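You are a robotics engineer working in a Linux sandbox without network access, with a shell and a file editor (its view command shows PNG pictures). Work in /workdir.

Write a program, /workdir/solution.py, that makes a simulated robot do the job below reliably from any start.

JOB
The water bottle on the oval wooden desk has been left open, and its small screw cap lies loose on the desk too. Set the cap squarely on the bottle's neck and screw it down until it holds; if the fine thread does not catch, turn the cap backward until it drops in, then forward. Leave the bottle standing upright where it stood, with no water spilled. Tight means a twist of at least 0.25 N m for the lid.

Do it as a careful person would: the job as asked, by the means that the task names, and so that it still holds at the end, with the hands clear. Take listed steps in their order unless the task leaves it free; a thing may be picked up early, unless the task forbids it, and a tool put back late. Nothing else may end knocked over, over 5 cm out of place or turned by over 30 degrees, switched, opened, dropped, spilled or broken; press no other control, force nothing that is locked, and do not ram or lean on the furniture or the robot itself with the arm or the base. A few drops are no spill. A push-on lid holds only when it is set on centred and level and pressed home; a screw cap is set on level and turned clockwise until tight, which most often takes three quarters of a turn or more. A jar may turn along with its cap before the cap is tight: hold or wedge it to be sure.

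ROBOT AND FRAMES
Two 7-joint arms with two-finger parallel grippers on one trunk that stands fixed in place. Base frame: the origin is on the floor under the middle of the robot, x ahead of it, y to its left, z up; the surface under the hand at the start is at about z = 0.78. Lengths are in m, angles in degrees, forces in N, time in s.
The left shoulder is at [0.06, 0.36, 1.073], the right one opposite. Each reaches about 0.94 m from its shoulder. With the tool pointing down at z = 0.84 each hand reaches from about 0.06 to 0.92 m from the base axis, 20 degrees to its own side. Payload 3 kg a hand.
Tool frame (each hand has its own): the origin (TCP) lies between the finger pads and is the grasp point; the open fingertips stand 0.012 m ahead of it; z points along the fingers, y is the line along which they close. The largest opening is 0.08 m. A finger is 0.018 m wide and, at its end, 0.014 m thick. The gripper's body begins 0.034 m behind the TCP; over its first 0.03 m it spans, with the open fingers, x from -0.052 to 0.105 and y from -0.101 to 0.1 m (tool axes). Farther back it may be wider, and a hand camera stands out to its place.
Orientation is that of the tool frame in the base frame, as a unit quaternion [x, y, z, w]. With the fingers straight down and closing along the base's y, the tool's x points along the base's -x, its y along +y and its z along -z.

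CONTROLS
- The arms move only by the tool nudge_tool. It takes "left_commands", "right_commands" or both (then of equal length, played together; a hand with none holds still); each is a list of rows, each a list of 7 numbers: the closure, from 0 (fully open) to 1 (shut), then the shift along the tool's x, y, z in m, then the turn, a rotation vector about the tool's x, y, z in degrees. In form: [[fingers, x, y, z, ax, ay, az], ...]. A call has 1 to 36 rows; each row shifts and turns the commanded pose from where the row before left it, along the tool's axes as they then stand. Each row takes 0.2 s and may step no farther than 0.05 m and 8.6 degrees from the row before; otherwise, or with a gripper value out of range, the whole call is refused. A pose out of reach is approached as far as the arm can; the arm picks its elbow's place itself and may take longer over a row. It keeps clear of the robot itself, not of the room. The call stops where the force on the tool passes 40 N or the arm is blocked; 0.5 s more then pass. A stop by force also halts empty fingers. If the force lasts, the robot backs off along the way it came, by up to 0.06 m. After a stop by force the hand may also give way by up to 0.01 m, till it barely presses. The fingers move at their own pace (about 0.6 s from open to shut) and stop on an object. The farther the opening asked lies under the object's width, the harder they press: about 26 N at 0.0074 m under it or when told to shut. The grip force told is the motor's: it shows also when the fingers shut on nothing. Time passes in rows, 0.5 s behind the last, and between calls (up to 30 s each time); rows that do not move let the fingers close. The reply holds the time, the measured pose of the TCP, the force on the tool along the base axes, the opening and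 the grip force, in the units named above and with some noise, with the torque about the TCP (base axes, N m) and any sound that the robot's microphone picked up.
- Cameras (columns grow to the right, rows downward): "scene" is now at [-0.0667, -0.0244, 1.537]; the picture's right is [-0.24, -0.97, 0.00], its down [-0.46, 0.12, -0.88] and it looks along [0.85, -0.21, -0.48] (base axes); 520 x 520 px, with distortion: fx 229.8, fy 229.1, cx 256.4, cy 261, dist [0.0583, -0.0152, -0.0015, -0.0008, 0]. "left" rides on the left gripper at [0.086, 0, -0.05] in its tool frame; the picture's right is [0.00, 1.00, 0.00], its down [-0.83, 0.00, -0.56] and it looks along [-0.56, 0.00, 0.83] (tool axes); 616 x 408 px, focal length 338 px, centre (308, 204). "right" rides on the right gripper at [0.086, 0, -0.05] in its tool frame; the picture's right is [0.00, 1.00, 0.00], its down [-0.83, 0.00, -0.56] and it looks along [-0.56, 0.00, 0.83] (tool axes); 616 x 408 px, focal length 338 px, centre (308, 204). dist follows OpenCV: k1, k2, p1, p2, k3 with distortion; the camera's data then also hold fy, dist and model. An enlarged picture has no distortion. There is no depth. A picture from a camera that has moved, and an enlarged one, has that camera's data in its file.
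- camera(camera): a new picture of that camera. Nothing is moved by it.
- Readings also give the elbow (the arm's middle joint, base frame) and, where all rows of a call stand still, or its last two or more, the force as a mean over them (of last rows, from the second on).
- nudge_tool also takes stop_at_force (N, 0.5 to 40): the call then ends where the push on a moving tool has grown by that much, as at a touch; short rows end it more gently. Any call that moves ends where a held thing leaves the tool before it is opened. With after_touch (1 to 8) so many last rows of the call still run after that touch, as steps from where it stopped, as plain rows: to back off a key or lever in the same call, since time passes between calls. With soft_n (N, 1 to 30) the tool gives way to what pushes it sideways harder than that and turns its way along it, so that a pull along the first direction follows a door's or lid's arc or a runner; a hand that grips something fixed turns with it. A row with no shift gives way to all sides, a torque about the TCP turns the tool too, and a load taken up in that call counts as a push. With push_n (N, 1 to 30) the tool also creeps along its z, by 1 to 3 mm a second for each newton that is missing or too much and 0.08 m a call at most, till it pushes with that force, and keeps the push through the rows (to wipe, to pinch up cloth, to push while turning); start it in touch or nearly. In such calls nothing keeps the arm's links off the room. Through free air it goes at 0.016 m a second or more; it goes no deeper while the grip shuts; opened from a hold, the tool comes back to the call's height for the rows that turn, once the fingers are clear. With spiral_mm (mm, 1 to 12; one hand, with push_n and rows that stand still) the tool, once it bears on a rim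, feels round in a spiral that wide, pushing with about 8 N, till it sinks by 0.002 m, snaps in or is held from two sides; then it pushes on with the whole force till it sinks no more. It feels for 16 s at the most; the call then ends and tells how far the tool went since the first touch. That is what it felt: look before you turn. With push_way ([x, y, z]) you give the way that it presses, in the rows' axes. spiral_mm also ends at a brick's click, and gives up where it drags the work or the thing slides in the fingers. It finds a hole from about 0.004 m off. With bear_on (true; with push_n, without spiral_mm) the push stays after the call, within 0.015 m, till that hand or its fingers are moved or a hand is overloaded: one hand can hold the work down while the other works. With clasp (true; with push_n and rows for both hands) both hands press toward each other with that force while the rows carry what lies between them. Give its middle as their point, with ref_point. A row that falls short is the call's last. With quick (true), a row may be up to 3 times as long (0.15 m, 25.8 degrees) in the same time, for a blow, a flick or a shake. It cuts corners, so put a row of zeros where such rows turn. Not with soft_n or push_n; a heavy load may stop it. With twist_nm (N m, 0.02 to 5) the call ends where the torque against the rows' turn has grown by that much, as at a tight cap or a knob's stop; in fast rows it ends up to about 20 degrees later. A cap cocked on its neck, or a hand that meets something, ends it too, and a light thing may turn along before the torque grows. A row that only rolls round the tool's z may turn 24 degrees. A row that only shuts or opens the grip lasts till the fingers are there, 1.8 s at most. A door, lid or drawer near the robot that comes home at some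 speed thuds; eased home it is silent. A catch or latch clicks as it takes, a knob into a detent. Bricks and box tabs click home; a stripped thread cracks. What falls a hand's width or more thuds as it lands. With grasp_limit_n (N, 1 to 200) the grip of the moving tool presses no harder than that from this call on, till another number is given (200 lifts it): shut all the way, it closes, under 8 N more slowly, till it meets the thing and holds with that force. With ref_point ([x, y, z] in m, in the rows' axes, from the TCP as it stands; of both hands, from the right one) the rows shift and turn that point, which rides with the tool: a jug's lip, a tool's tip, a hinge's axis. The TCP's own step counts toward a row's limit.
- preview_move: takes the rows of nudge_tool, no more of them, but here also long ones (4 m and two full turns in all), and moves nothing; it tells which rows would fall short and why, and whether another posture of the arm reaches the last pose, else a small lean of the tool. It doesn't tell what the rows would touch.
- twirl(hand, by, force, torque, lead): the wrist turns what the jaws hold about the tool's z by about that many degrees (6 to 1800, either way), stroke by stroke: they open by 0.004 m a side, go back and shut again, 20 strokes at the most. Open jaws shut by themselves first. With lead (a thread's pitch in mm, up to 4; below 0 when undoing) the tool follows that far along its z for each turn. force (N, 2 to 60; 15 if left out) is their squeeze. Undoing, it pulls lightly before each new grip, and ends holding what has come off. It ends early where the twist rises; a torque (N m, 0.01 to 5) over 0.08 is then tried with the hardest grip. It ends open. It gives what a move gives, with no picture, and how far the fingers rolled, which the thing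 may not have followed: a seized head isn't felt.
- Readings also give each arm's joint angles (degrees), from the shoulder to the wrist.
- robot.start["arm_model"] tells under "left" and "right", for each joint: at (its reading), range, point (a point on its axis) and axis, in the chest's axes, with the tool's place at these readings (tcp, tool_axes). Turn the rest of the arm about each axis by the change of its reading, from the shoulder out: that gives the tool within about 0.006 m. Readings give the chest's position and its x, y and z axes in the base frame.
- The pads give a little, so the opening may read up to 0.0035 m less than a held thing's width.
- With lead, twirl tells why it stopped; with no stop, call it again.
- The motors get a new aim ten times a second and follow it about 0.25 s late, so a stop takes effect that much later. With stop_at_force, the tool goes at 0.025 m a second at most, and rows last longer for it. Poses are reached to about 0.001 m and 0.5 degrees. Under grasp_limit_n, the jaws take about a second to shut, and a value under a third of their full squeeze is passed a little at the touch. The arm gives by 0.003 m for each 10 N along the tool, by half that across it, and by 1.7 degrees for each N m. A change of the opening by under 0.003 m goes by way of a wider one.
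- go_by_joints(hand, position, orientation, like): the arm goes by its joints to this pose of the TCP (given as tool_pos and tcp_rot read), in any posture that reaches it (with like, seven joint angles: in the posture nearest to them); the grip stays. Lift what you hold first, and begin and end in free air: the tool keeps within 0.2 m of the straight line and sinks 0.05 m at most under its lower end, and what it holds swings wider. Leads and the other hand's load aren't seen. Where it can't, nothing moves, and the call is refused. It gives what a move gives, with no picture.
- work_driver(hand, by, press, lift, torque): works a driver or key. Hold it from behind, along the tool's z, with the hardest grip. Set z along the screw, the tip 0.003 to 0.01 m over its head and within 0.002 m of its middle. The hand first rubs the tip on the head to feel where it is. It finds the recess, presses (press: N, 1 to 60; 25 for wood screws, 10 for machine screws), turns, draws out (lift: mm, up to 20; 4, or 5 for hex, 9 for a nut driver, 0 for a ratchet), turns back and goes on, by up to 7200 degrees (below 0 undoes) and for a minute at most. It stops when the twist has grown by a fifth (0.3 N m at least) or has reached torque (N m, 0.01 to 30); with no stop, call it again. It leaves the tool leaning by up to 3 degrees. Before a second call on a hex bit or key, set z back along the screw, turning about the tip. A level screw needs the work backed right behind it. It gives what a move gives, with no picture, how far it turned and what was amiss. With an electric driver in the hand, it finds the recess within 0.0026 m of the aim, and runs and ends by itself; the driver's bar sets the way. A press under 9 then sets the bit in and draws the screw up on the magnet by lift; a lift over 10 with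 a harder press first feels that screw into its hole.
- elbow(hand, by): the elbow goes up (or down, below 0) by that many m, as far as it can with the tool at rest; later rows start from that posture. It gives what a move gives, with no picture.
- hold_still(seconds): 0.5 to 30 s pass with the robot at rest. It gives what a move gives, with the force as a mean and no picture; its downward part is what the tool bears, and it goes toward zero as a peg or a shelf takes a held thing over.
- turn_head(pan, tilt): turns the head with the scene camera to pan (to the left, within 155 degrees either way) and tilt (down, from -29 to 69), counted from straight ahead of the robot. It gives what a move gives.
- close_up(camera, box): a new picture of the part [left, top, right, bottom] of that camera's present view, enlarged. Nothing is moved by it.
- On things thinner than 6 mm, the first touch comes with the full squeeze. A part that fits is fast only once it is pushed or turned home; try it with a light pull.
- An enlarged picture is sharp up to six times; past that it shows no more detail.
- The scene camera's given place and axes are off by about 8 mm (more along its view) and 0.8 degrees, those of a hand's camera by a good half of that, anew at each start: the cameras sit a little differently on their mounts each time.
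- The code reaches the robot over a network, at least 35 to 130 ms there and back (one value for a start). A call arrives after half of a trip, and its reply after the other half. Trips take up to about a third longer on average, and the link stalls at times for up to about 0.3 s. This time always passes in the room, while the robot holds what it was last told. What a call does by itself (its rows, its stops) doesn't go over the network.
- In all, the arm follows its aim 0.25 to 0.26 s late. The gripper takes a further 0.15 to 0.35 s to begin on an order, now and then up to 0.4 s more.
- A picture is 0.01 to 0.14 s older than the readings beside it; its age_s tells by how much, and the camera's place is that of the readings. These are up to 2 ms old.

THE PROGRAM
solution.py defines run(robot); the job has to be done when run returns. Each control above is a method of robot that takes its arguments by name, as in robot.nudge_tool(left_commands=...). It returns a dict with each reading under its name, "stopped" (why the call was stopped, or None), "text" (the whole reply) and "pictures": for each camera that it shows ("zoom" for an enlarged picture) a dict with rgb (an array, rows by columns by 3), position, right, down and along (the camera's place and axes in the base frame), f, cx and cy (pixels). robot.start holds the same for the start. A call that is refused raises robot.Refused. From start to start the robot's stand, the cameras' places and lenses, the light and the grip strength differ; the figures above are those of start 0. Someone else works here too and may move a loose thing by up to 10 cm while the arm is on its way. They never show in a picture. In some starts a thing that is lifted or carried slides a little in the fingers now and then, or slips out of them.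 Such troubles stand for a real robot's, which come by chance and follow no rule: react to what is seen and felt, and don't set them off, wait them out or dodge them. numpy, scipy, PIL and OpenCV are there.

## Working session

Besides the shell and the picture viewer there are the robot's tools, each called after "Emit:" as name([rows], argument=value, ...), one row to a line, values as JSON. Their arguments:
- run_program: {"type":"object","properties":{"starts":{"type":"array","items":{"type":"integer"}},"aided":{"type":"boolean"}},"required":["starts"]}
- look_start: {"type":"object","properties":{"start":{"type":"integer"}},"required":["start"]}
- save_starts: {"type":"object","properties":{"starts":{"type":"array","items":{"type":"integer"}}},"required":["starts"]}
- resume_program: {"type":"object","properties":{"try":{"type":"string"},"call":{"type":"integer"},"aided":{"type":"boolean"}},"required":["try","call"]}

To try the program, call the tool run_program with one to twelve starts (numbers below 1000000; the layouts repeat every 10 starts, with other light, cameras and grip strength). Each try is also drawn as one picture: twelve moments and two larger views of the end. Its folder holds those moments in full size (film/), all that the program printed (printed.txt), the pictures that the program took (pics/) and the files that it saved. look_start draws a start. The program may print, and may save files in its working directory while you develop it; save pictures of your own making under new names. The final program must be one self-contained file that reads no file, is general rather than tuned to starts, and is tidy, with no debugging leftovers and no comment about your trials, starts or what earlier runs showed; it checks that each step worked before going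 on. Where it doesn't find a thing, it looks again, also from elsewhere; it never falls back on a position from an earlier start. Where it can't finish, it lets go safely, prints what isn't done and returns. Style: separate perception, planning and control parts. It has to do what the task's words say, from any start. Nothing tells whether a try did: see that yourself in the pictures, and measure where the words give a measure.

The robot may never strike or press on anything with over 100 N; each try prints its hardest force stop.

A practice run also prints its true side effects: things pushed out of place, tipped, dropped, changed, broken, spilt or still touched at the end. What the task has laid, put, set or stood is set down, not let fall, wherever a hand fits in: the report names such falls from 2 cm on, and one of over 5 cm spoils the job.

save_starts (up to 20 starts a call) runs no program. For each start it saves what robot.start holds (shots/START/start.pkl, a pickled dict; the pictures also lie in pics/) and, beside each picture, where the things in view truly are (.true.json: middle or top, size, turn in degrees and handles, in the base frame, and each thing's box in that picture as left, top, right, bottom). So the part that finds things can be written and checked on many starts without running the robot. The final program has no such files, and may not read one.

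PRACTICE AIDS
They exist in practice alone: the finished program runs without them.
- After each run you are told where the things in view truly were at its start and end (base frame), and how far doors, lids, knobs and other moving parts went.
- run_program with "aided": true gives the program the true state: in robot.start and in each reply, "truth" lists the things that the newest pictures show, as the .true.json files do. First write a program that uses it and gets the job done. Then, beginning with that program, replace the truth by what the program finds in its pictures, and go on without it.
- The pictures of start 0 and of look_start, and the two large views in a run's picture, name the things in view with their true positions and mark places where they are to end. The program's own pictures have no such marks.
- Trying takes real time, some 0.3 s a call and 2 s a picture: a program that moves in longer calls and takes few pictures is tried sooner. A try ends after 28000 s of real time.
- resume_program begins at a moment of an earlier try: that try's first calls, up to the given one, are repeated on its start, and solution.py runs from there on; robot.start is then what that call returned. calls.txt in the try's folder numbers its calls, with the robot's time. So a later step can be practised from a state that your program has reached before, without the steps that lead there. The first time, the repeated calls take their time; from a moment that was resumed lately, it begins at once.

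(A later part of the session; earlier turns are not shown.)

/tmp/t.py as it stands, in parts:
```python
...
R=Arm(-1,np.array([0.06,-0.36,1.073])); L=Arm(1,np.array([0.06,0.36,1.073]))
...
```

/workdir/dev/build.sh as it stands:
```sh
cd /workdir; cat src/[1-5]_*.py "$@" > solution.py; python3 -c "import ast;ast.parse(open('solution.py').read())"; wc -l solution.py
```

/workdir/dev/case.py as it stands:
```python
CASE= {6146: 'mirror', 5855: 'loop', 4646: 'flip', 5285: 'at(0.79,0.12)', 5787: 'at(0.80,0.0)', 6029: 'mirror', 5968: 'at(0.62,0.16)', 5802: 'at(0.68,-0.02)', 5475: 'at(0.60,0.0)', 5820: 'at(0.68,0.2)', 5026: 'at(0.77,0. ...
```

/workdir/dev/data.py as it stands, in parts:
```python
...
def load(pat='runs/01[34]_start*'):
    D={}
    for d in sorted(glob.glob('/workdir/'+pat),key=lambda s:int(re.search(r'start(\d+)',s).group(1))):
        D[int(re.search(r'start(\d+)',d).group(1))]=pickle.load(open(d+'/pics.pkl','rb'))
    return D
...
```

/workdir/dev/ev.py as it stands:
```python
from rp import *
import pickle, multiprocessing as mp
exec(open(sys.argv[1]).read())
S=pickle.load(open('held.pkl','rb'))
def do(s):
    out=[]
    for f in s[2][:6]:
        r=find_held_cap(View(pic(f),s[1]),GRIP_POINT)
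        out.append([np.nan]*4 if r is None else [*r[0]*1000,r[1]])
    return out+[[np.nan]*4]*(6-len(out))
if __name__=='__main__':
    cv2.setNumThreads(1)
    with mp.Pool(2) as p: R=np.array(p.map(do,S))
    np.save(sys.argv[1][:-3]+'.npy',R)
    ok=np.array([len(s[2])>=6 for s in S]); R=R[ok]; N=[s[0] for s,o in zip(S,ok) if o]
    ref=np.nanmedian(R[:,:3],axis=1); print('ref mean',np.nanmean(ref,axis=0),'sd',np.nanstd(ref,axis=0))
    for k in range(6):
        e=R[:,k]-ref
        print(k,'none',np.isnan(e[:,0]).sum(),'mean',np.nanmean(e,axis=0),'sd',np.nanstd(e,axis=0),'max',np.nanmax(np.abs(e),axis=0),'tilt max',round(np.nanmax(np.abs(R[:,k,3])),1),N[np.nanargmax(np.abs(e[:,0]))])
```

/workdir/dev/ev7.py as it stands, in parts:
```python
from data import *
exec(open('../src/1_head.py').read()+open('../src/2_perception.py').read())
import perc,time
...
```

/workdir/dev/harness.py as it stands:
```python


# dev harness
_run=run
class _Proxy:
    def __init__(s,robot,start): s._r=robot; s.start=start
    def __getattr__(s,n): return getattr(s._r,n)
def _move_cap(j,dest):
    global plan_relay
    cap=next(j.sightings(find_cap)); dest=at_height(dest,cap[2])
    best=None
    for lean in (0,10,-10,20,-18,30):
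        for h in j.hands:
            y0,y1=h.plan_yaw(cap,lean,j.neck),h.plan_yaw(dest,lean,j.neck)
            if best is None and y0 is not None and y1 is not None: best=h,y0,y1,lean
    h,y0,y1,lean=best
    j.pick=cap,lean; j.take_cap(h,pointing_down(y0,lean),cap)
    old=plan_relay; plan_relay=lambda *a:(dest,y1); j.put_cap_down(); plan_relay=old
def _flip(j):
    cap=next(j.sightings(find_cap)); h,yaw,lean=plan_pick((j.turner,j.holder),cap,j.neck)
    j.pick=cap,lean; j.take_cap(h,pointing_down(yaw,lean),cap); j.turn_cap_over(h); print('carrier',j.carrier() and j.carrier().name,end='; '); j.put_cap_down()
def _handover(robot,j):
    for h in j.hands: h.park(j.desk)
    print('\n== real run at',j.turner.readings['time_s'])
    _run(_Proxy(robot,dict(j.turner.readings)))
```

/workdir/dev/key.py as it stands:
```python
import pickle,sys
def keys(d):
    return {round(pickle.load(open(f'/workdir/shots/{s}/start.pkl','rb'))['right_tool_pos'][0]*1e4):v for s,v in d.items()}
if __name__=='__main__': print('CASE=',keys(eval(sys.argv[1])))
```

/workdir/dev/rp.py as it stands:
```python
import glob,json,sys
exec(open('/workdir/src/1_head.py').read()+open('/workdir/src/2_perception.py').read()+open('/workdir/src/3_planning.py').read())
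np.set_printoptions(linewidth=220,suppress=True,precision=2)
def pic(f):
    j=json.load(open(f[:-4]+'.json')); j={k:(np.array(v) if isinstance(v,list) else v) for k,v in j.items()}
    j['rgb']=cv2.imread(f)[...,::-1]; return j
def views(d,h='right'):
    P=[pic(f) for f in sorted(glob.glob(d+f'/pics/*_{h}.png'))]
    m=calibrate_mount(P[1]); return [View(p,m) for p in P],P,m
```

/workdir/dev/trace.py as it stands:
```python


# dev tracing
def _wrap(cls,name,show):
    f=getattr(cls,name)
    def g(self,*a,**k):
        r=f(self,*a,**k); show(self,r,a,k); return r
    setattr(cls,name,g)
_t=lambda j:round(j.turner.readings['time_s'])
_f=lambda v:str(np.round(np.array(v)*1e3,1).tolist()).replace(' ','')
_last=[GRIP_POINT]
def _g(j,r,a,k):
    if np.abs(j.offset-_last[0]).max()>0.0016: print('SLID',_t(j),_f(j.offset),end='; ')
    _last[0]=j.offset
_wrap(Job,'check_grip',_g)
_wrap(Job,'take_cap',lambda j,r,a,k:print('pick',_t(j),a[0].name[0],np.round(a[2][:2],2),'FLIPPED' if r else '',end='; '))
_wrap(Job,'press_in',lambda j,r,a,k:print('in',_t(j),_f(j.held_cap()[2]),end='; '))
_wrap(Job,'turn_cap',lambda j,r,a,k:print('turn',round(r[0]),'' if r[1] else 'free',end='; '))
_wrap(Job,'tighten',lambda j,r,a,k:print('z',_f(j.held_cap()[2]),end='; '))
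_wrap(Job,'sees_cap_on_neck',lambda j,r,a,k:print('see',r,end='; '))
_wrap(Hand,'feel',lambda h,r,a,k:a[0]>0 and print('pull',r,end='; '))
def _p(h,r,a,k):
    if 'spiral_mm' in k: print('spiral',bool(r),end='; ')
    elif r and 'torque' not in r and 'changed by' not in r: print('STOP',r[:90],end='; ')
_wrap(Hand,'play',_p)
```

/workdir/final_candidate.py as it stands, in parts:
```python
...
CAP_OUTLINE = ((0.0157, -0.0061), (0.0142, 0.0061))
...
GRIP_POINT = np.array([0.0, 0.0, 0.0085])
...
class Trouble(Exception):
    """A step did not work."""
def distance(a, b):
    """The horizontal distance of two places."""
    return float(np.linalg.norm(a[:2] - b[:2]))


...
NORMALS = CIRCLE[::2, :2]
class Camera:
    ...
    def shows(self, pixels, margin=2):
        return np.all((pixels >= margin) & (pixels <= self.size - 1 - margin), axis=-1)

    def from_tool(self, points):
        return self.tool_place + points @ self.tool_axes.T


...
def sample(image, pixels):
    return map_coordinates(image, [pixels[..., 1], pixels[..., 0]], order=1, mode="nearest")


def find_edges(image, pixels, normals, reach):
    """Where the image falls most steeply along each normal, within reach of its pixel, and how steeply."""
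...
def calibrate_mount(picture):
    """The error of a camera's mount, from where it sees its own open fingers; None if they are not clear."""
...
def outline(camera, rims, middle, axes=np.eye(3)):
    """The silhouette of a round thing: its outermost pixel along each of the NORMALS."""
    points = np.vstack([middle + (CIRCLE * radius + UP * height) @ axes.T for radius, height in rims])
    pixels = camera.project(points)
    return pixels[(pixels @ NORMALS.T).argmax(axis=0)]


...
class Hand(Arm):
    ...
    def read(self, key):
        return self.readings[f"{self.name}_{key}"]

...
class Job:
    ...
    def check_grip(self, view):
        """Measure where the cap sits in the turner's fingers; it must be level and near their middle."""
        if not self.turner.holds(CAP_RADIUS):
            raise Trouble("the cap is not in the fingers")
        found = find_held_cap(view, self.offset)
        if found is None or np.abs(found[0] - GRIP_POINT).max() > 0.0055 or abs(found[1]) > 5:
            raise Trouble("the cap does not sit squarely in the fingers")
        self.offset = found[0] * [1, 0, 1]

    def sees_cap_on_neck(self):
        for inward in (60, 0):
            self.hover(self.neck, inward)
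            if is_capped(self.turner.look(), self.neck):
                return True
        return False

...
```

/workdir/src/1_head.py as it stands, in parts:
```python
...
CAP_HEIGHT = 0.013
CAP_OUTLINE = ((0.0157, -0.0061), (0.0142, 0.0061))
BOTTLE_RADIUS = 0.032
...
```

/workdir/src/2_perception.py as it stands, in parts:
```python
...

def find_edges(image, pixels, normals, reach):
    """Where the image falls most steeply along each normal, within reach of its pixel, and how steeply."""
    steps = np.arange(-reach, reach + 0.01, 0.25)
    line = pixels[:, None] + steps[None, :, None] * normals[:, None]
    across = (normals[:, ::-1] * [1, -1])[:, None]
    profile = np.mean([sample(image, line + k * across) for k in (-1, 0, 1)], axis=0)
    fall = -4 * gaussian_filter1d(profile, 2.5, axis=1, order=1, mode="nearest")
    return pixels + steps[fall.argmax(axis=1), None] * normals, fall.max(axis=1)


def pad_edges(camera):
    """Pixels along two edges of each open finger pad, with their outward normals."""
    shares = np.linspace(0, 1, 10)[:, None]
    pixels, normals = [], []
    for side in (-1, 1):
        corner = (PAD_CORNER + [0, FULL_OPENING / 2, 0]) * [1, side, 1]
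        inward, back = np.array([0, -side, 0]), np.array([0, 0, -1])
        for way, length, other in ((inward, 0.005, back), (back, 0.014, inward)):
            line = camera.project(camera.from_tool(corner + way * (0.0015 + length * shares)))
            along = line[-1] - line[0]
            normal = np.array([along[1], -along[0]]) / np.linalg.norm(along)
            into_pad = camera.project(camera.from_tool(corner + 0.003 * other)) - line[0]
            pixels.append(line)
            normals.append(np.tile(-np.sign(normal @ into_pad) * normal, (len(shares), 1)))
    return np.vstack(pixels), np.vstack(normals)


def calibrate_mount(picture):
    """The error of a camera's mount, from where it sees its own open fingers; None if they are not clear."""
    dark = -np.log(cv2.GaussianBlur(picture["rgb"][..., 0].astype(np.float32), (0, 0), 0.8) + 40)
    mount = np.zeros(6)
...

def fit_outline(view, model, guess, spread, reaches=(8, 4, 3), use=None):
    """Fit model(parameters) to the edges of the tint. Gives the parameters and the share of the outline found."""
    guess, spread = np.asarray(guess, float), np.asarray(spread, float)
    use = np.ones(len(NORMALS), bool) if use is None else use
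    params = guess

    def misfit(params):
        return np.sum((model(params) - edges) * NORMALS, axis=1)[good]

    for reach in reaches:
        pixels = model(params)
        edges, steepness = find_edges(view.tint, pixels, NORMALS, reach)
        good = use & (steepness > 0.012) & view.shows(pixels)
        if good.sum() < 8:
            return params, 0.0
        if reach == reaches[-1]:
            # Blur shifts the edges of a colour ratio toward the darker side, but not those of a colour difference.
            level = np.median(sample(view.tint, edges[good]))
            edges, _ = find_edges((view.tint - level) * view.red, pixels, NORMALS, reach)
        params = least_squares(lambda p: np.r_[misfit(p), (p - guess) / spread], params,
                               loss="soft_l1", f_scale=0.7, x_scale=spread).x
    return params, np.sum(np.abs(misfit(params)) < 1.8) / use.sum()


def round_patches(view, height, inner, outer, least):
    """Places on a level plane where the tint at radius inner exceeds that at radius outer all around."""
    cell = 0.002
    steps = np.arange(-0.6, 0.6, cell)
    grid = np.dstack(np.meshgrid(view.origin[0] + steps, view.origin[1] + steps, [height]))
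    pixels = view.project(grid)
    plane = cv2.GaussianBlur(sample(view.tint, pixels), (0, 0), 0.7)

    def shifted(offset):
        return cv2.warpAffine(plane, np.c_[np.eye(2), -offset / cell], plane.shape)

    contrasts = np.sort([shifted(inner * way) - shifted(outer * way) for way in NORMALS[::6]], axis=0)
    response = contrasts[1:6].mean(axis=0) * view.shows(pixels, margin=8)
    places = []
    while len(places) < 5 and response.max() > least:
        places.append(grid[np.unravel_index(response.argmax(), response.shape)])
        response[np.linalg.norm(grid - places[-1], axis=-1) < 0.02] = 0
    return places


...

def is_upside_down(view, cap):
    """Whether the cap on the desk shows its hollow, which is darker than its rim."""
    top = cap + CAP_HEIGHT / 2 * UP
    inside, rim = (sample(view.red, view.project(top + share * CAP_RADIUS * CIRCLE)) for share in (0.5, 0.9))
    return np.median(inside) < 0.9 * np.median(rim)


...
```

```bash
cd /workdir/dev; sed -i 's/ok=np.array(\[len(s\[2\])>=6 for s in S\])/ok=np.array([len(s[2])>=5 for s in S])/' ev.py; cat > mbase.py <<'E'
class View(Camera):
    def __init__(self, picture, mount):
        super().__init__(picture, mount)
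        self.rgb = rgb = cv2.GaussianBlur(picture["rgb"].astype(np.float32), (0, 0), 0.8)
        self.red = rgb[..., 0] + 6
        self.tint = (rgb[..., 1] - rgb[..., 2]) / self.red
def falls(image,pixels,normals,reach):
    steps = np.arange(-reach, reach + 0.01, 0.25)
    line = pixels[:, None] + steps[None, :, None] * normals[:, None]
    across = (normals[:, ::-1] * [1, -1])[:, None]
    profile = np.mean([sample(image, line + k * across) for k in (-1, 0, 1)], axis=0)
    return steps,-4 * gaussian_filter1d(profile, 2.5, axis=1, order=1, mode="nearest")
def pick(pixels,normals,steps,fall): return pixels + steps[fall.argmax(axis=1), None] * normals, fall.max(axis=1)
def fit2(view, model, guess, spread, reaches, edgefun, least):
    guess, spread = np.asarray(guess, float), np.asarray(spread, float); params = guess
    def misfit(params): return np.sum((model(params) - edges) * NORMALS, axis=1)[good]
    for i,reach in enumerate(reaches):
        pixels = model(params)
        edges, steep = edgefun(view,pixels,reach,len(reaches)-1-i)
        good = (steep > least) & view.shows(pixels)
        if good.sum() < 8: return params, 0.0
        params = least_squares(lambda p: np.r_[misfit(p), (p - guess) / spread], params, loss=LOSS, f_scale=FS, x_scale=spread).x
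    return params, np.sum(np.abs(misfit(params)) < 1.8) / len(NORMALS)
LOSS,FS='soft_l1',0.7
def find_held_cap(view, guess):
    def model(p):
        axes = view.tool_axes @ Rotation.from_euler("y", 180 + p[3], degrees=True).as_matrix()
        return outline(view, CAP_OUTLINE, view.from_tool(p[:3]), axes)
    fits = [fit2(view, model, [*guess, 0], [0.004, 0.001, 0.004, 8], reaches, edgefun, LEAST)
            for reaches in ((5, 4, 3), (14, 8, 4, 3), (28, 14, 8, 4, 3))]
    params, share = max(fits, key=lambda fit: fit[1])
    return (params[:3], params[3]) if share > 0.6 else None
E
cat > m1.py <<'E'
exec(open('mbase.py').read())
LEAST=1.5
def edgefun(view,pixels,reach,left):
    if left>=2:
        e,s=find_edges(view.tint,pixels,NORMALS,reach); return e,s*1.5/0.012
    F=[falls(view.rgb[...,c],pixels,NORMALS,reach) for c in range(3)]
    return pick(pixels,NORMALS,F[0][0],np.linalg.norm([f[1] for f in F],axis=0))
E
cat > m2.py <<'E'
exec(open('mbase.py').read())
LEAST=1.0
def edgefun(view,pixels,reach,left):
    if left>=2:
        e,s=find_edges(view.tint,pixels,NORMALS,reach); return e,s/0.012
    g=view.rgb
    F=[falls(i,pixels,NORMALS,reach) for i in (g[...,1]-g[...,2],g[...,0]-g[...,1])]
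    return pick(pixels,NORMALS,F[0][0],np.linalg.norm([f[1] for f in F],axis=0))
E
cat > m3.py <<'E'
exec(open('mbase.py').read())
LEAST=1.0
def edgefun(view,pixels,reach,left):
    if left>=2:
        e,s=find_edges(view.tint,pixels,NORMALS,reach); return e,s/0.012
    # colour step between inside and outside, then steepest change along that colour direction
    step=np.stack([sample(view.rgb[...,c],pixels-4*NORMALS)-sample(view.rgb[...,c],pixels+4*NORMALS) for c in range(3)])
    step/=np.linalg.norm(step,axis=0)+1e-6
    F=[falls(view.rgb[...,c],pixels,NORMALS,reach) for c in range(3)]
    return pick(pixels,NORMALS,F[0][0],sum(f[1]*s[:,None] for f,s in zip(F,step)))
E
export OMP_NUM_THREADS=1 OPENBLAS_NUM_THREADS=1; for m in m0 m1 m2 m3; do echo $m; python3 ev.py $m.py; done
```

```text
m0
ref mean [ 0.28 -0.07  8.78 -0.42] sd [0.92 0.08 0.65 0.51]
0 none 0 mean [ 0.02  0.01 -0.01  0.13] sd [0.1  0.02 0.07 0.23] max [0.52 0.06 0.37 1.25] tilt max 2.3 s/043_start877
1 none 0 mean [ 0.02  0.01 -0.01 -0.04] sd [0.13 0.02 0.09 0.17] max [0.54 0.07 0.34 0.46] tilt max 2.5 ns/037_start47
2 none 0 mean [-0.11 -0.02  0.06 -0.16] sd [0.19 0.03 0.13 0.27] max [0.73 0.14 0.49 1.08] tilt max 3.3 s/043_start766
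3 none 0 mean [-0.14 -0.01  0.05  0.01] sd [0.24 0.05 0.14 0.38] max [0.83 0.27 0.51 0.82] tilt max 3.3 uns/042_start0
4 none 1 mean [-0.05  0.11  0.05  0.42] sd [0.86 0.16 0.59 1.65] max [2.47 0.56 1.78 5.61] tilt max 6.7 s/043_start100
5 none 1 mean [-0.05  0.09  0.06  0.54] sd [0.54 0.08 0.36 1.19] max [1.63 0.31 1.33 4.22] tilt max 4.4 s/043_start766
m1
ref mean [1.91 0.01 7.58 0.63] sd [0.8  0.08 0.61 0.78]
0 none 0 mean [ 0.01  0.01 -0.01  0.19] sd [0.08 0.01 0.08 0.27] max [0.34 0.04 0.39 1.4 ] tilt max 2.3 ns/039_start65
1 none 0 mean [-0.01 -0.   -0.   -0.06] sd [0.05 0.01 0.04 0.12] max [0.17 0.06 0.15 0.64] tilt max 1.9 uns/041_start3
2 none 0 mean [-0.06 -0.01  0.04 -0.14] sd [0.18 0.04 0.13 0.26] max [0.51 0.12 0.36 0.91] tilt max 2.0 ns/039_start65
3 none 0 mean [-0.23 -0.05  0.14 -0.19] sd [0.25 0.05 0.17 0.33] max [0.76 0.19 0.49 1.11] tilt max 2.2 ns/039_start65
4 none 0 mean [-0.49 -0.05  0.2  -0.99] sd [0.32 0.07 0.24 0.96] max [1.49 0.2  0.89 3.51] tilt max 3.0 ns/039_start49
5 none 1 mean [-0.74 -0.    0.55 -2.38] sd [0.47 0.08 0.41 1.11] max [2.8  0.2  2.68 5.97] tilt max 5.7 uns/041_start2
m2
ref mean [1.58 0.05 7.73 0.03] sd [0.78 0.09 0.58 0.67]
0 none 0 mean [ 0.01  0.01 -0.02 -0.1 ] sd [0.1  0.04 0.07 0.28] max [0.47 0.22 0.37 1.02] tilt max 1.3 uns/042_start0
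1 none 0 mean [ 0.09  0.   -0.06  0.17] sd [0.16 0.02 0.11 0.3 ] max [0.55 0.07 0.43 1.34] tilt max 1.6 ns/039_start65
2 none 0 mean [-0.1  -0.01  0.09 -0.13] sd [0.16 0.02 0.11 0.27] max [0.66 0.08 0.44 1.2 ] tilt max 1.8 s/043_start988
3 none 0 mean [-0.27 -0.04  0.18  0.03] sd [0.23 0.06 0.16 0.45] max [0.9  0.24 0.73 1.56] tilt max 2.4 ns/037_start58
4 none 0 mean [-0.67 -0.1   0.4  -0.78] sd [1.44 0.24 1.15 2.3 ] max [ 6.18  0.73  4.8  10.14] tilt max 10.6 s/043_start766
5 none 1 mean [-0.86 -0.07  0.66 -1.68] sd [1.59 0.29 1.29 2.61] max [5.74 0.98 4.42 9.73] tilt max 9.6 /043_start2101
m3
ref mean [1.87 0.01 7.62 0.62] sd [0.8  0.08 0.62 0.8 ]
0 none 0 mean [ 0.01  0.01 -0.    0.16] sd [0.07 0.02 0.07 0.33] max [0.29 0.05 0.35 1.79] tilt max 2.2 ns/039_start65
1 none 0 mean [ 0.01  0.   -0.02 -0.06] sd [0.06 0.01 0.06 0.14] max [0.2  0.04 0.21 0.72] tilt max 1.9 s/043_start655
2 none 0 mean [-0.06 -0.02  0.05 -0.05] sd [0.17 0.04 0.13 0.43] max [0.4  0.12 0.42 2.33] tilt max 1.9 uns/042_start0
3 none 0 mean [-0.21 -0.05  0.14 -0.06] sd [0.26 0.05 0.19 0.48] max [0.77 0.18 0.74 1.92] tilt max 2.3 ns/039_start46
4 none 0 mean [-0.37 -0.05  0.09 -0.89] sd [0.37 0.08 0.26 1.04] max [1.7  0.26 0.99 3.56] tilt max 3.0 ns/039_start49
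5 none 1 mean [-0.57 -0.    0.38 -2.03] sd [0.35 0.08 0.29 0.98] max [1.5  0.2  1.11 4.32] tilt max 4.0 uns/041_start4
```

```bash
cd /workdir/dev; cat >> mbase.py <<'E'
CAP_OUTLINE=((0.016,-0.0062),(0.0145,0.0062))
E
sed -i 's/ref=np.nanmedian(R\[:,:3\],axis=1); print/ref=np.nanmedian(R[:,:3],axis=1); print/; s/for k in range(6):/for k in range(3,6):/' ev.py
for k in 100 300; do cat > m4_$k.py <<E
exec(open('mbase.py').read())
LEAST=1.5
def edgefun(view,pixels,reach,left):
    F=[falls(view.rgb[...,c],pixels,NORMALS,reach) for c in range(3)]
    st,t=falls(view.tint,pixels,NORMALS,reach)
    if left>=2: return pick(pixels,NORMALS,st,t*1.5/0.012)
    return pick(pixels,NORMALS,st,np.linalg.norm([f[1] for f in F],axis=0)+$k*t)
E
done
cat > m5.py <<'E'
exec(open('mbase.py').read())
LEAST=1.0
def edgefun(view,pixels,reach,left):
    g=view.rgb
    if left>=2:
        e,s=find_edges(view.tint,pixels,NORMALS,reach); return e,s/0.012
    e,s=find_edges(g[...,1]-g[...,2],pixels,NORMALS,reach); return e,s
E
cat > m6.py <<'E'
exec(open('mbase.py').read())
LEAST=0.012
def edgefun(view,pixels,reach,left):
    g=view.rgb
    t=(g[...,1]-g[...,2])/(g[...,0]+60)*1.3
    e,s=find_edges(t,pixels,NORMALS,reach)
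    return e,s
E
cat > m7.py <<'E'
exec(open('m1.py').read())
LOSS,FS='cauchy',0.7
E
cat > m8.py <<'E'
exec(open('m3.py').read())
LOSS,FS='cauchy',0.7
E
export OMP_NUM_THREADS=1 OPENBLAS_NUM_THREADS=1; for m in m1 m4_100 m4_300 m5 m6 m7 m8; do echo $m; python3 ev.py $m.py; done
```

```text
m1
ref mean [0.29 0.02 8.72 0.57] sd [0.81 0.07 0.61 0.77]
3 none 0 mean [-0.21 -0.04  0.13 -0.16] sd [0.23 0.05 0.15 0.28] max [0.7  0.18 0.49 0.98] tilt max 2.1 ns/039_start77
4 none 0 mean [-0.49 -0.05  0.19 -0.97] sd [0.28 0.06 0.21 0.93] max [1.24 0.2  0.67 2.54] tilt max 2.1 ns/039_start65
5 none 1 mean [-0.67 -0.01  0.49 -2.26] sd [0.37 0.08 0.31 0.98] max [1.86 0.18 1.72 4.63] tilt max 3.6 uns/041_start2
m4_100
ref mean [0.24 0.01 8.77 0.54] sd [0.83 0.07 0.6  0.78]
3 none 0 mean [-0.24 -0.05  0.14 -0.16] sd [0.26 0.06 0.17 0.35] max [0.84 0.17 0.6  1.33] tilt max 2.2 uns/041_start8
4 none 0 mean [-0.47 -0.06  0.16 -0.91] sd [0.27 0.05 0.2  0.96] max [1.27 0.2  0.66 2.81] tilt max 1.8 ns/039_start65
5 none 1 mean [-0.64 -0.01  0.42 -1.99] sd [0.33 0.07 0.26 0.94] max [1.46 0.22 1.26 4.47] tilt max 3.4 uns/041_start3
m4_300
ref mean [ 0.1  -0.01  8.93  0.47] sd [0.86 0.08 0.64 0.72]
3 none 0 mean [-0.28 -0.06  0.17 -0.06] sd [0.28 0.07 0.2  0.46] max [0.86 0.19 0.69 1.63] tilt max 2.3 ns/039_start65
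4 none 0 mean [-0.73 -0.02  0.31 -1.33] sd [0.65 0.13 0.51 1.29] max [3.52 0.55 2.75 4.95] tilt max 5.2 s/043_start766
5 none 1 mean [-0.78  0.01  0.47 -2.02] sd [0.42 0.08 0.34 1.1 ] max [2.27 0.32 2.02 5.69] tilt max 5.7 s/043_start766
m5
ref mean [-0.2   0.1   9.05  0.25] sd [0.97 0.11 0.82 0.92]
3 none 1 mean [-0.32 -0.05  0.19 -0.  ] sd [0.47 0.12 0.37 0.55] max [2.06 0.44 1.55 2.02] tilt max 4.1 /043_start2101
4 none 0 mean [-3.3  -0.18  2.43 -4.61] sd [2.67 0.39 2.26 3.57] max [ 7.7   0.78  6.27 11.14] tilt max 10.1 s/043_start877
5 none 2 mean [-4.73  0.06  3.74 -7.41] sd [1.94 0.33 1.74 2.61] max [ 7.86  0.74  6.07 13.2 ] tilt max 12.7 uns/041_start4
m6
ref mean [0.04 0.02 9.1  0.29] sd [1.23 0.1  0.66 0.64]
3 none 1 mean [-0.6  -0.1   0.35 -0.26] sd [0.44 0.1  0.29 0.53] max [1.73 0.32 1.11 1.81] tilt max 2.4 ns/039_start65
4 none 0 mean [-1.5   0.03  0.82 -1.41] sd [1.54 0.23 1.14 2.39] max [5.3  0.69 3.94 7.87] tilt max 8.0 s/043_start877
5 none 1 mean [-1.83  0.08  1.24 -2.09] sd [1.21 0.17 0.9  1.76] max [4.25 0.56 3.07 6.1 ] tilt max 6.1 uns/041_start3
m7
ref mean [0.27 0.01 8.72 0.55] sd [0.79 0.07 0.63 0.65]
3 none 0 mean [-0.28 -0.06  0.19 -0.24] sd [0.31 0.07 0.22 0.38] max [1.02 0.24 0.77 1.07] tilt max 2.1 ns/039_start77
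4 none 0 mean [-0.58 -0.07  0.27 -1.04] sd [0.35 0.06 0.3  0.73] max [1.39 0.27 0.98 2.39] tilt max 1.4 ns/039_start65
5 none 1 mean [-0.78 -0.02  0.52 -2.02] sd [0.32 0.07 0.27 0.86] max [1.37 0.19 1.2  4.06] tilt max 3.2 ns/037_start47
m8
ref mean [0.21 0.   8.78 0.54] sd [0.78 0.07 0.62 0.67]
3 none 0 mean [-0.29 -0.06  0.21 -0.12] sd [0.35 0.07 0.29 0.55] max [1.03 0.22 1.11 2.26] tilt max 2.2 ns/039_start71
4 none 0 mean [-0.44 -0.07  0.15 -0.91] sd [0.35 0.06 0.3  0.8 ] max [1.41 0.23 0.92 2.52] tilt max 2.3 ns/039_start65
5 none 1 mean [-0.64 -0.02  0.41 -1.87] sd [0.33 0.07 0.3  0.88] max [1.32 0.26 1.12 4.23] tilt max 3.4 ns/039_start71
```

```bash
cd /workdir; ls shots/0/pics; head -c 700 shots/0/pics/*left*.true.json; ls dev
```

```text
000_left.json
000_left.png
000_left.true.json
000_right.json
000_right.png
000_right.true.json
000_scene.json
000_scene.png
000_scene.true.json
{"time_s": 0.0, "things": [{"name": "water bottle", "centre": [0.71, -0.05, 0.886], "size": [0.064, 0.064, 0.213], "yaw": 0.0, "tilt": 0, "foot_top_z": [0.78, 0.993], "box": [80, 171, 178, 290]}]}E.pkl
E6.pkl
E6b.pkl
E7.pkl
MM.pkl
build.sh
cal.py
cal2.py
cal3.py
case.py
data.py
e1.py
e10.py
e11.py
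e2.py
e3.py
e4.py
e5.py
e6.py
e7.py
e8.py
e9.py
ev.py
ev1.py
ev10.py
ev11.py
ev12.py
ev13.py
ev14.py
ev2.py
ev3.py
ev4.py
ev5.py
ev6.py
ev7.py
ev8.py
ev9.py
hA.py
hB.py
hC.py
hR.py
hT.py
harness.py
held.pkl
key.py
kin.py
lib.py
m0.npy
m0.py
m1.npy
m1.py
m2.npy
m2.py
m3.npy
m3.py
m4_100.npy
m4_100.py
m4_300.npy
m4_300.py
m5.npy
m5.py
m6.npy
m6.py
m7.npy
m7.py
m8.npy
m8.py
m_left.png
m_right.png
m_scene.png
mbase.py
mkset.py
mont.py
perc.py
rp.py
t1.py
t2.py
t3.py
t4.py
t5.py
t6.py
t7.py
trace.py
trace2.py
trace3.py
try_cap.py
v.png
v.py
x1.py
```

```bash
cd /workdir; python3 - <<'E'
p='src/2_perception.py'
s=open(p).read()
s=s.replace('''        rgb = cv2.GaussianBlur(picture["rgb"].astype(np.float32), (0, 0), 0.8)
        self.red = rgb[..., 0] + 6
        self.tint = (rgb[..., 1] - rgb[..., 2]) / self.red
''','''        self.rgb = cv2.GaussianBlur(picture["rgb"].astype(np.float32), (0, 0), 0.8)
        self.red = self.rgb[..., 0] + 6
        self.tint = (self.rgb[..., 1] - self.rgb[..., 2]) / self.red
''')
old=s[s.index('def find_edges('):s.index('def pad_edges(')]
s=s.replace(old,'''def find_edges(image, pixels, normals, reach):
    """Where a grey image falls, or a colour image changes, most steeply along each normal, and how steeply."""
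    steps = np.arange(-reach, reach + 0.01, 0.25)
    line = pixels[:, None] + steps[None, :, None] * normals[:, None]
    across = (normals[:, ::-1] * [1, -1])[:, None]
    profiles = [np.mean([sample(channel, line + k * across) for k in (-1, 0, 1)], axis=0)
                for channel in cv2.split(image)]
    falls = -4 * gaussian_filter1d(profiles, 2.5, order=1, mode="nearest")
    steepness = falls[0] if image.ndim == 2 else np.linalg.norm(falls, axis=0)
    return pixels + steps[steepness.argmax(axis=1), None] * normals, steepness.max(axis=1)


def tint_edges(view, pixels, normals, reach):
    """The edges of something yellow near these pixels, and which of them are clear."""
    edges, steepness = find_edges(view.tint, pixels, normals, reach)
    clear = steepness > 0.012
    if reach <= 3 and clear.any():
        # Blur shifts the edges of a colour ratio toward the darker side, but not those of a colour difference.
        level = np.median(sample(view.tint, edges[clear]))
        edges, _ = find_edges((view.tint - level) * view.red, pixels, normals, reach)
    return edges, clear


def colour_edges(view, pixels, normals, reach):
    """The edges of any colour near these pixels, and which of them are clear."""
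    edges, steepness = find_edges(view.rgb, pixels, normals, reach)
    return edges, steepness > 1.5


''')
old=s[s.index('def fit_outline('):s.index('def round_patches(')]
s=s.replace(old,'''def fit_outline(view, model, guess, spread, reaches, use=slice(None), edges_near=tint_edges):
    """Fit model(parameters) to edges within ever shorter reach. Gives the parameters and the share of it found."""
    guess, spread, normals = np.asarray(guess, float), np.asarray(spread, float), NORMALS[use]
    params = guess

    def misfit(params):
        return np.sum((model(params)[use] - edges) * normals, axis=1)[good]

    for reach in reaches:
        pixels = model(params)[use]
        edges, clear = edges_near(view, pixels, normals, reach)
        good = clear & view.shows(pixels)
        if good.sum() < 8:
            return params, 0.0
        params = least_squares(lambda p: np.r_[misfit(p), (p - guess) / spread], params,
                               loss="soft_l1", f_scale=0.7, x_scale=spread).x
    return params, np.sum(np.abs(misfit(params)) < 1.8) / len(normals)


''')
old=s[s.index('def find_held_cap('):s.index('def is_upside_down(')]
s=s.replace(old,'''def find_held_cap(view, guess):
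    """The middle of the cap in the tool frame and its tilt in the fingers, or None."""
    def model(p):
        axes = view.tool_axes @ Rotation.from_euler("y", 180 + p[3], degrees=True).as_matrix()
        return outline(view, CAP_OUTLINE, view.from_tool(p[:3]), axes)

    spread = [0.004, 0.001, 0.004, 8]
    fits = [fit_outline(view, model, [*guess, 0], spread, reaches) for reaches in ((5, 4), (14, 8, 4), (28, 14, 8, 4))]
    rough, yellow_share = max(fits, key=lambda fit: fit[1])
    params, share = fit_outline(view, model, rough, spread, (5, 4, 3), edges_near=colour_edges)
    return (params[:3], params[3]) if yellow_share > 0.4 and share > 0.7 else None


''')
open(p,'w').write(s)
p='src/1_head.py'
s=open(p).read()
s=s.replace("CAP_OUTLINE = ((0.0157, -0.0061), (0.0142, 0.0061))","CAP_OUTLINE = ((0.0159, -0.0062), (0.0144, 0.0062))")
open(p,'w').write(s)
E
cd dev; cat > m9.py <<'E'
_fo=fit_outline
_S=[]
def fit_outline(*a,**k):
    r=_fo(*a,**k); _S.append(r[1])
    if 'edges_near' in k:
        if max(_S[:-1])<0.65 or r[1]<0.88: print('shares',round(max(_S[:-1]),2),round(r[1],2),end='; ',flush=True)
        _S.clear()
    return r
E
export OMP_NUM_THREADS=1 OPENBLAS_NUM_THREADS=1; python3 ev.py m9.py
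```

```text
ref mean [0.76 0.02 8.38 0.71] sd [0.85 0.07 0.63 0.79]
3 none 0 mean [-0.22 -0.04  0.14 -0.2 ] sd [0.26 0.05 0.18 0.32] max [0.78 0.18 0.54 1.06] tilt max 2.1 ns/039_start65
4 none 0 mean [-0.76 -0.    0.44 -1.43] sd [0.9  0.16 0.75 1.29] max [4.75 0.63 3.51 7.2 ] tilt max 5.9 ns/039_start65
5 none 2 mean [-0.91  0.03  0.78 -3.3 ] sd [0.69 0.16 0.78 2.17] max [ 3.28  0.67  3.39 10.96] tilt max 10.2 uns/041_start1
```

```bash
cd /workdir; python3 - <<'E'
p='src/2_perception.py'
s=open(p).read()
old=s[s.index('    spread = [0.004, 0.001, 0.004, 8]'):s.index('def is_upside_down(')]
s=s.replace(old,'''    spread = [0.004, 0.001, 0.004, 8]
    best, best_share = None, 0.8
    for reaches in ((5,), (14, 8), (28, 14, 8)):
        rough, yellow_share = fit_outline(view, model, [*guess, 0], spread, reaches)
        params, share = fit_outline(view, model, rough, spread, (4, 3), edges_near=colour_edges)
        if yellow_share > 0.3 and share > best_share:
            best, best_share = (params[:3], params[3]), share
    return best


''')
open(p,'w').write(s)
E
cd dev; cat > m9.py <<'E'
_fo=fit_outline
_S=[]
def fit_outline(*a,**k):
    r=_fo(*a,**k); _S.append(r[1])
    if len(_S)==6:
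        i=int(np.argmax(_S[1::2]))
        if _S[2*i]<0.55 or _S[2*i+1]<0.88: print('shares',np.round(_S,2),end='; ',flush=True)
        _S.clear()
    return r
E
export OMP_NUM_THREADS=1 OPENBLAS_NUM_THREADS=1; python3 ev.py m9.py
cat > t8.py <<'E'
from rp import *
import pickle, multiprocessing as mp
S=pickle.load(open('held.pkl','rb'))
def do(s):
    out=[]; rng=np.random.default_rng(len(s[2][0])+int(abs(s[1][0])*1e6))
    for k in (0,3,4,5):
        if k>=len(s[2]): out.append([np.nan]*3); continue
        v=View(pic(s[2][k]),s[1]); r0=find_held_cap(v,GRIP_POINT); row=[]
        for off in (0.001,0.003,0.005):
            a=rng.uniform(0,6.28); r=find_held_cap(v,r0[0]*[1,0,1]+off*np.array([np.cos(a),0,np.sin(a)]))
            row.append(99 if r is None else np.linalg.norm(r[0]-r0[0])*1000)
        out.append(row)
    return out
if __name__=='__main__':
    cv2.setNumThreads(1)
    with mp.Pool(2) as p: R=np.array(p.map(do,S))
    print('none',(R==99).sum(0).tolist()); print('>1',(R>1).sum(0).tolist()); print('>2',(R>2).sum(0).tolist())
E
python3 t8.py
```

```text
ref mean [0.77 0.02 8.38 0.7 ] sd [0.82 0.07 0.61 0.79]
3 none 0 mean [-0.22 -0.04  0.14 -0.16] sd [0.24 0.05 0.16 0.29] max [0.68 0.18 0.48 0.98] tilt max 2.1 ns/039_start77
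4 none 2 mean [-0.51 -0.05  0.21 -0.92] sd [0.29 0.06 0.22 0.98] max [1.2  0.22 0.69 3.19] tilt max 2.6 uns/041_start3
5 none 3 mean [-0.7  -0.01  0.53 -2.3 ] sd [0.37 0.08 0.31 0.95] max [1.82 0.19 1.69 4.17] tilt max 4.1 uns/041_start2multiprocessing.pool.RemoteTraceback: 
"""
Traceback (most recent call last):
  File "/workdir/dev/t8.py", line 10, in do
    a=rng.uniform(0,6.28); r=find_held_cap(v,r0[0]*[1,0,1]+off*np.array([np.cos(a),0,np.sin(a)]))
                                             ~~^^^
TypeError: 'NoneType' object is not subscriptable
"""

The above exception was the direct cause of the following exception:

Traceback (most recent call last):
  File "/workdir/dev/t8.py", line 16, in <module>
    with mp.Pool(2) as p: R=np.array(p.map(do,S))
                                     ~~~~~^^^^^^
TypeError: 'NoneType' object is not subscriptable
```

```bash
cd /workdir/dev; cat > m9.py <<'E'
import rp
_fo=rp.fit_outline
_S=[]
def _w(*a,**k):
    r=_fo(*a,**k); _S.append(r[1])
    if len(_S)==6:
        i=int(np.argmax(_S[1::2]))
        if _S[2*i]<0.5 or _S[2*i+1]<0.85: print(np.round(_S,2),end='; ',flush=True)
        _S.clear()
    return r
rp.fit_outline=_w
E
export OMP_NUM_THREADS=1 OPENBLAS_NUM_THREADS=1; python3 ev.py m9.py
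```

```text
[0.72 0.82 0.68 0.82 0.69 0.82]; [0.74 0.81 0.69 0.82 0.69 0.82]; [0.72 0.82 0.71 0.82 0.69 0.82]; [0.75 0.82 0.68 0.82 0.69 0.82]; [0.68 0.78 0.71 0.79 0.68 0.78]; [0.69 0.75 0.65 0.75 0.67 0.75]; [0.88 0.81 0.81 0.82 0.82 0.85]; [0.92 0.83 0.85 0.83 0.86 0.83]; [0.71 0.82 0.57 0.82 0.68 0.82]; [0.88 0.82 0.88 0.79 0.88 0.82]; [0.83 0.85 0.81 0.85 0.81 0.85]; [0.75 0.83 0.79 0.81 0.76 0.79]; [0.81 0.83 0.76 0.83 0.75 0.83]; [0.78 0.82 0.75 0.78 0.75 0.79]; [0.89 0.78 0.81 0.81 0.83 0.81]; [0.65 0.85 0.75 0.85 0.79 0.85]; [0.54 0.81 0.5  0.81 0.51 0.79]; [0.69 0.83 0.65 0.83 0.68 0.83]; [0.62 0.81 0.64 0.81 0.64 0.81]; [0.75 0.78 0.71 0.79 0.74 0.79]; [0.64 0.85 0.67 0.83 0.67 0.83]; [0.61 0.79 0.43 0.74 0.35 0.71]; [0.64 0.75 0.6  0.75 0.62 0.74]; ref mean [0.77 0.02 8.38 0.7 ] sd [0.82 0.07 0.61 0.79]
3 none 0 mean [-0.22 -0.04  0.14 -0.16] sd [0.24 0.05 0.16 0.29] max [0.68 0.18 0.48 0.98] tilt max 2.1 ns/039_start77
4 none 2 mean [-0.51 -0.05  0.21 -0.92] sd [0.29 0.06 0.22 0.98] max [1.2  0.22 0.69 3.19] tilt max 2.6 uns/041_start3
5 none 3 mean [-0.7  -0.01  0.53 -2.3 ] sd [0.37 0.08 0.31 0.95] max [1.82 0.19 1.69 4.17] tilt max 4.1 uns/041_start2
```

```bash
cd /workdir; sed -i 's/best, best_share = None, 0.8$/best, best_share = None, 0.6/; s/yellow_share > 0.3 and/yellow_share > 0.4 and/' src/2_perception.py; cd dev; export OMP_NUM_THREADS=1 OPENBLAS_NUM_THREADS=1; python3 ev.py m0.py; python3 t8.py
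```

```text
ref mean [0.77 0.02 8.38 0.7 ] sd [0.82 0.07 0.61 0.79]
3 none 0 mean [-0.22 -0.04  0.14 -0.16] sd [0.24 0.05 0.16 0.29] max [0.68 0.18 0.48 0.98] tilt max 2.1 ns/039_start77
4 none 0 mean [-0.49 -0.06  0.2  -0.96] sd [0.3  0.06 0.22 0.99] max [1.2  0.22 0.69 3.19] tilt max 2.6 uns/041_start3
5 none 1 mean [-0.69 -0.01  0.51 -2.35] sd [0.37 0.08 0.31 0.99] max [1.82 0.19 1.69 4.57] tilt max 4.1 uns/041_start2
none [[0, 0, 0], [0, 0, 1], [0, 0, 1], [0, 0, 0]]
>1 [[0, 0, 0], [0, 0, 3], [0, 1, 2], [2, 2, 3]]
>2 [[0, 0, 0], [0, 0, 2], [0, 1, 2], [0, 0, 3]]
```

```bash
cd /workdir/dev; cat > t9.py <<'E'
from rp import *
import pickle, multiprocessing as mp
old={}; exec(open('/workdir/final_candidate.py').read(),old)
S=pickle.load(open('held.pkl','rb'))
def do(s):
    out=np.full((2,8,4),np.nan); 
    for i,(V,fn) in enumerate(((old['View'],old['find_held_cap']),(View,find_held_cap))):
        g=GRIP_POINT
        for k,f in enumerate(s[2][:8]):
            r=fn(V(pic(f),s[1]),g)
            if r is None: out[i,k]=99; continue
            g=r[0]*[1,0,1]; out[i,k]=[*r[0]*1000,r[1]]
    return out
if __name__=='__main__':
    cv2.setNumThreads(1)
    with mp.Pool(2) as p: R=np.array(p.map(do,S))
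    for i in (0,1):
        X=R[:,i].copy(); none=(X[...,0]==99); X[none]=np.nan; ref=np.nanmedian(X[:,:3],axis=1)
        for k in (0,4,5,6,7):
            e=X[:,k]-ref; print(i,k,'none',none[:,k].sum(),'abs',np.nanmean(X[:,k],0),'sd',np.nanstd(e,0),'tilt',np.sort(np.abs(X[:,k,3][~np.isnan(X[:,k,3])]))[-4:])
E
export OMP_NUM_THREADS=1 OPENBLAS_NUM_THREADS=1; python3 t9.py
```

```text
0 0 none 0 abs [ 0.29 -0.06  8.8  -0.3 ] sd [0.1  0.02 0.07 0.23] tilt [1.02 1.13 1.29 2.33]
0 4 none 0 abs [ 0.23  0.04  8.84 -0.04] sd [0.82 0.15 0.58 1.85] tilt [3.65 4.39 4.98 8.68]
0 5 none 0 abs [0.2  0.02 8.84 0.2 ] sd [0.52 0.07 0.33 0.95] tilt [1.84 1.89 2.31 3.7 ]
0 6 none 0 abs [0.22 0.01 8.82 0.33] sd [0.57 0.09 0.38 0.96] tilt [1.74 1.75 1.81 1.9 ]
0 7 none 0 abs [ 0.38 -0.01  8.58  0.67] sd [0.51 0.08 0.34 0.67] tilt [1.48 1.51 1.65 1.68]
1 0 none 0 abs [0.73 0.03 8.43 0.87] sd [0.12 0.02 0.09 0.26] tilt [1.67 1.77 2.22 2.38]
1 4 none 0 abs [ 0.27 -0.04  8.59 -0.28] sd [0.31 0.06 0.24 0.96] tilt [1.34 1.46 1.62 2.52]
1 5 none 0 abs [ 0.02  0.02  8.91 -1.67] sd [0.39 0.08 0.32 0.97] tilt [3.29 3.39 3.45 3.61]
1 6 none 0 abs [ 0.36  0.03  8.78 -1.76] sd [0.61 0.08 0.41 1.26] tilt [3.14 3.97 4.29 4.63]
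1 7 none 0 abs [ 0.85  0.05  8.49 -2.2 ] sd [0.54 0.09 0.37 1.43] tilt [2.97 3.49 3.51 4.96]
```

```bash
cd /workdir; python3 - <<'E'
p='src/2_perception.py'
s=open(p).read()
old=s[s.index('def find_held_cap('):s.index('def is_upside_down(')]
s=s.replace(old,'''def held_cap_fits(view, guess):
    """The cap's middle in the tool frame and its tilt: by the tint, then, for yellow backgrounds, by all colours."""
    def model(p):
        axes = view.tool_axes @ Rotation.from_euler("y", 180 + p[3], degrees=True).as_matrix()
        return outline(view, CAP_OUTLINE, view.from_tool(p[:3]), axes)

    spread = [0.004, 0.001, 0.004, 8]
    rough = [fit_outline(view, model, [*guess, 0], spread, reaches) for reaches in ((5,), (14, 8), (28, 14, 8))]
    for edges_near in (tint_edges, colour_edges):
        fits = [fit_outline(view, model, params, spread, (4, 3), edges_near=edges_near)
                for params, share in rough if share > 0.4]
        params, share = max(fits, key=lambda fit: fit[1], default=(None, 0))
        if share > 0.6:
            yield params[:3], params[3]


''')
open(p,'w').write(s)
p='src/1_head.py'
s=open(p).read()
s=s.replace("CAP_OUTLINE = ((0.0159, -0.0062), (0.0144, 0.0062))","CAP_OUTLINE = ((0.0157, -0.0061), (0.0142, 0.0061))")
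open(p,'w').write(s)
p='src/5_job.py'
s=open(p).read()
old=s[s.index('        found = find_held_cap(view, self.offset)'):s.index('    def sees_cap_on_neck(')]
s=s.replace(old,'''        for middle, tilt in held_cap_fits(view, self.offset):
            if np.abs(middle - GRIP_POINT).max() < 0.0055 and abs(tilt) < 5:
                self.offset = middle * [1, 0, 1]
                return
        raise Trouble("the cap does not sit squarely in the fingers")

''')
open(p,'w').write(s)
E
cd dev; cat > t9.py <<'E'
from rp import *
import pickle, multiprocessing as mp
S=pickle.load(open('held.pkl','rb'))
def do(s):
    out=np.full((2,8,4),np.nan); g=GRIP_POINT
    for k,f in enumerate(s[2][:8]):
        F=list(held_cap_fits(View(pic(f),s[1]),g)); out[:,k]=99
        if len(F)<2: print('only',len(F),f[-26:])
        for i,r in enumerate(F): out[i,k]=[*r[0]*1000,r[1]]
        ok=[r for r in F if np.abs(r[0]-GRIP_POINT).max()<0.0055 and abs(r[1])<5]
        if not ok: print('ALARM',f)
        else: g=ok[0][0]*[1,0,1]
    return out
if __name__=='__main__':
    cv2.setNumThreads(1)
    with mp.Pool(2) as p: R=np.array(p.map(do,S))
    for i in (0,1):
        X=R[:,i].copy(); none=(X[...,0]==99); X[none]=np.nan; ref=np.nanmedian(X[:,:3],axis=1)
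        for k in (0,4,5,6,7):
            e=X[:,k]-ref; print(i,k,'none',none[:,k].sum(),'abs',np.nanmean(X[:,k],0),'sd',np.nanstd(e,0),'tilt',np.sort(np.abs(X[:,k,3][~np.isnan(X[:,k,3])]))[-4:])
E
export OMP_NUM_THREADS=1 OPENBLAS_NUM_THREADS=1; python3 t9.py
cat > t10.py <<'E'
from rp import *
old={}; exec(open('/workdir/final_candidate.py').read(),old)
worst={'cap':0,'neck':0,'mount':0}; n=0
for d in sorted(glob.glob('/workdir/runs/043*'))[:6]:
    fs=sorted(glob.glob(d+'/pics/*_right.png')); m=calibrate_mount(pic(fs[1])); worst['mount']=max(worst['mount'],np.abs(m-old['calibrate_mount'](pic(fs[1]))).max())
    for f in fs[1:14]:
        p=pic(f)
        for k in ('cap','neck'):
            a=globals()['find_'+k](View(p,m),0.78); b=old['find_'+k](old['View'](p,m),0.78)
            if (a is None)!=(b is None): print('differs',k,f[-28:],a,b)
            elif a is not None: worst[k]=max(worst[k],distance(a,b)); n+=1
print(n,worst)
E
python3 t10.py
```

```text
0 0 none 0 abs [ 0.3  -0.06  8.79 -0.29] sd [0.1  0.02 0.07 0.23] tilt [1.04 1.14 1.26 2.27]
0 4 none 0 abs [ 0.25  0.04  8.83 -0.04] sd [0.85 0.15 0.59 1.95] tilt [3.77 3.96 4.44 9.89]
0 5 none 0 abs [0.2  0.02 8.84 0.2 ] sd [0.52 0.07 0.34 0.99] tilt [1.8  1.89 2.22 3.8 ]
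0 6 none 0 abs [0.21 0.02 8.83 0.31] sd [0.58 0.09 0.39 0.99] tilt [1.78 1.79 1.82 1.93]
0 7 none 0 abs [ 0.39 -0.01  8.57  0.67] sd [0.52 0.08 0.35 0.69] tilt [1.5  1.53 1.67 1.71]
1 0 none 0 abs [1.89 0.02 7.61 0.78] sd [0.11 0.01 0.09 0.27] tilt [1.62 1.67 2.17 2.29]
1 4 none 0 abs [ 1.42 -0.04  7.78 -0.38] sd [0.32 0.07 0.24 0.98] tilt [1.41 1.5  1.91 3.07]
1 5 none 0 abs [ 1.14  0.02  8.12 -1.85] sd [0.5  0.08 0.45 1.07] tilt [3.42 3.63 3.64 5.69]
1 6 none 0 abs [ 1.54  0.03  7.94 -1.82] sd [0.59 0.08 0.38 1.15] tilt [3.14 3.23 3.92 4.51]
1 7 none 0 abs [ 1.97  0.05  7.71 -2.36] sd [0.53 0.09 0.38 1.5 ] tilt [3.31 3.65 4.67 5.31]
99 {'cap': 0, 'neck': 0, 'mount': 0}
```

```bash
cd /workdir; python3 dev/key.py "{0:'tilt8',1:'tilt12',2:'tilt-9',3:'tilt6',4:'rim',5:'seated',6:'low',7:'held'}" > dev/case.py; sh dev/build.sh dev/trace.py dev/harness.py dev/hB.py dev/case.py
```

```text
1058 solution.py
```

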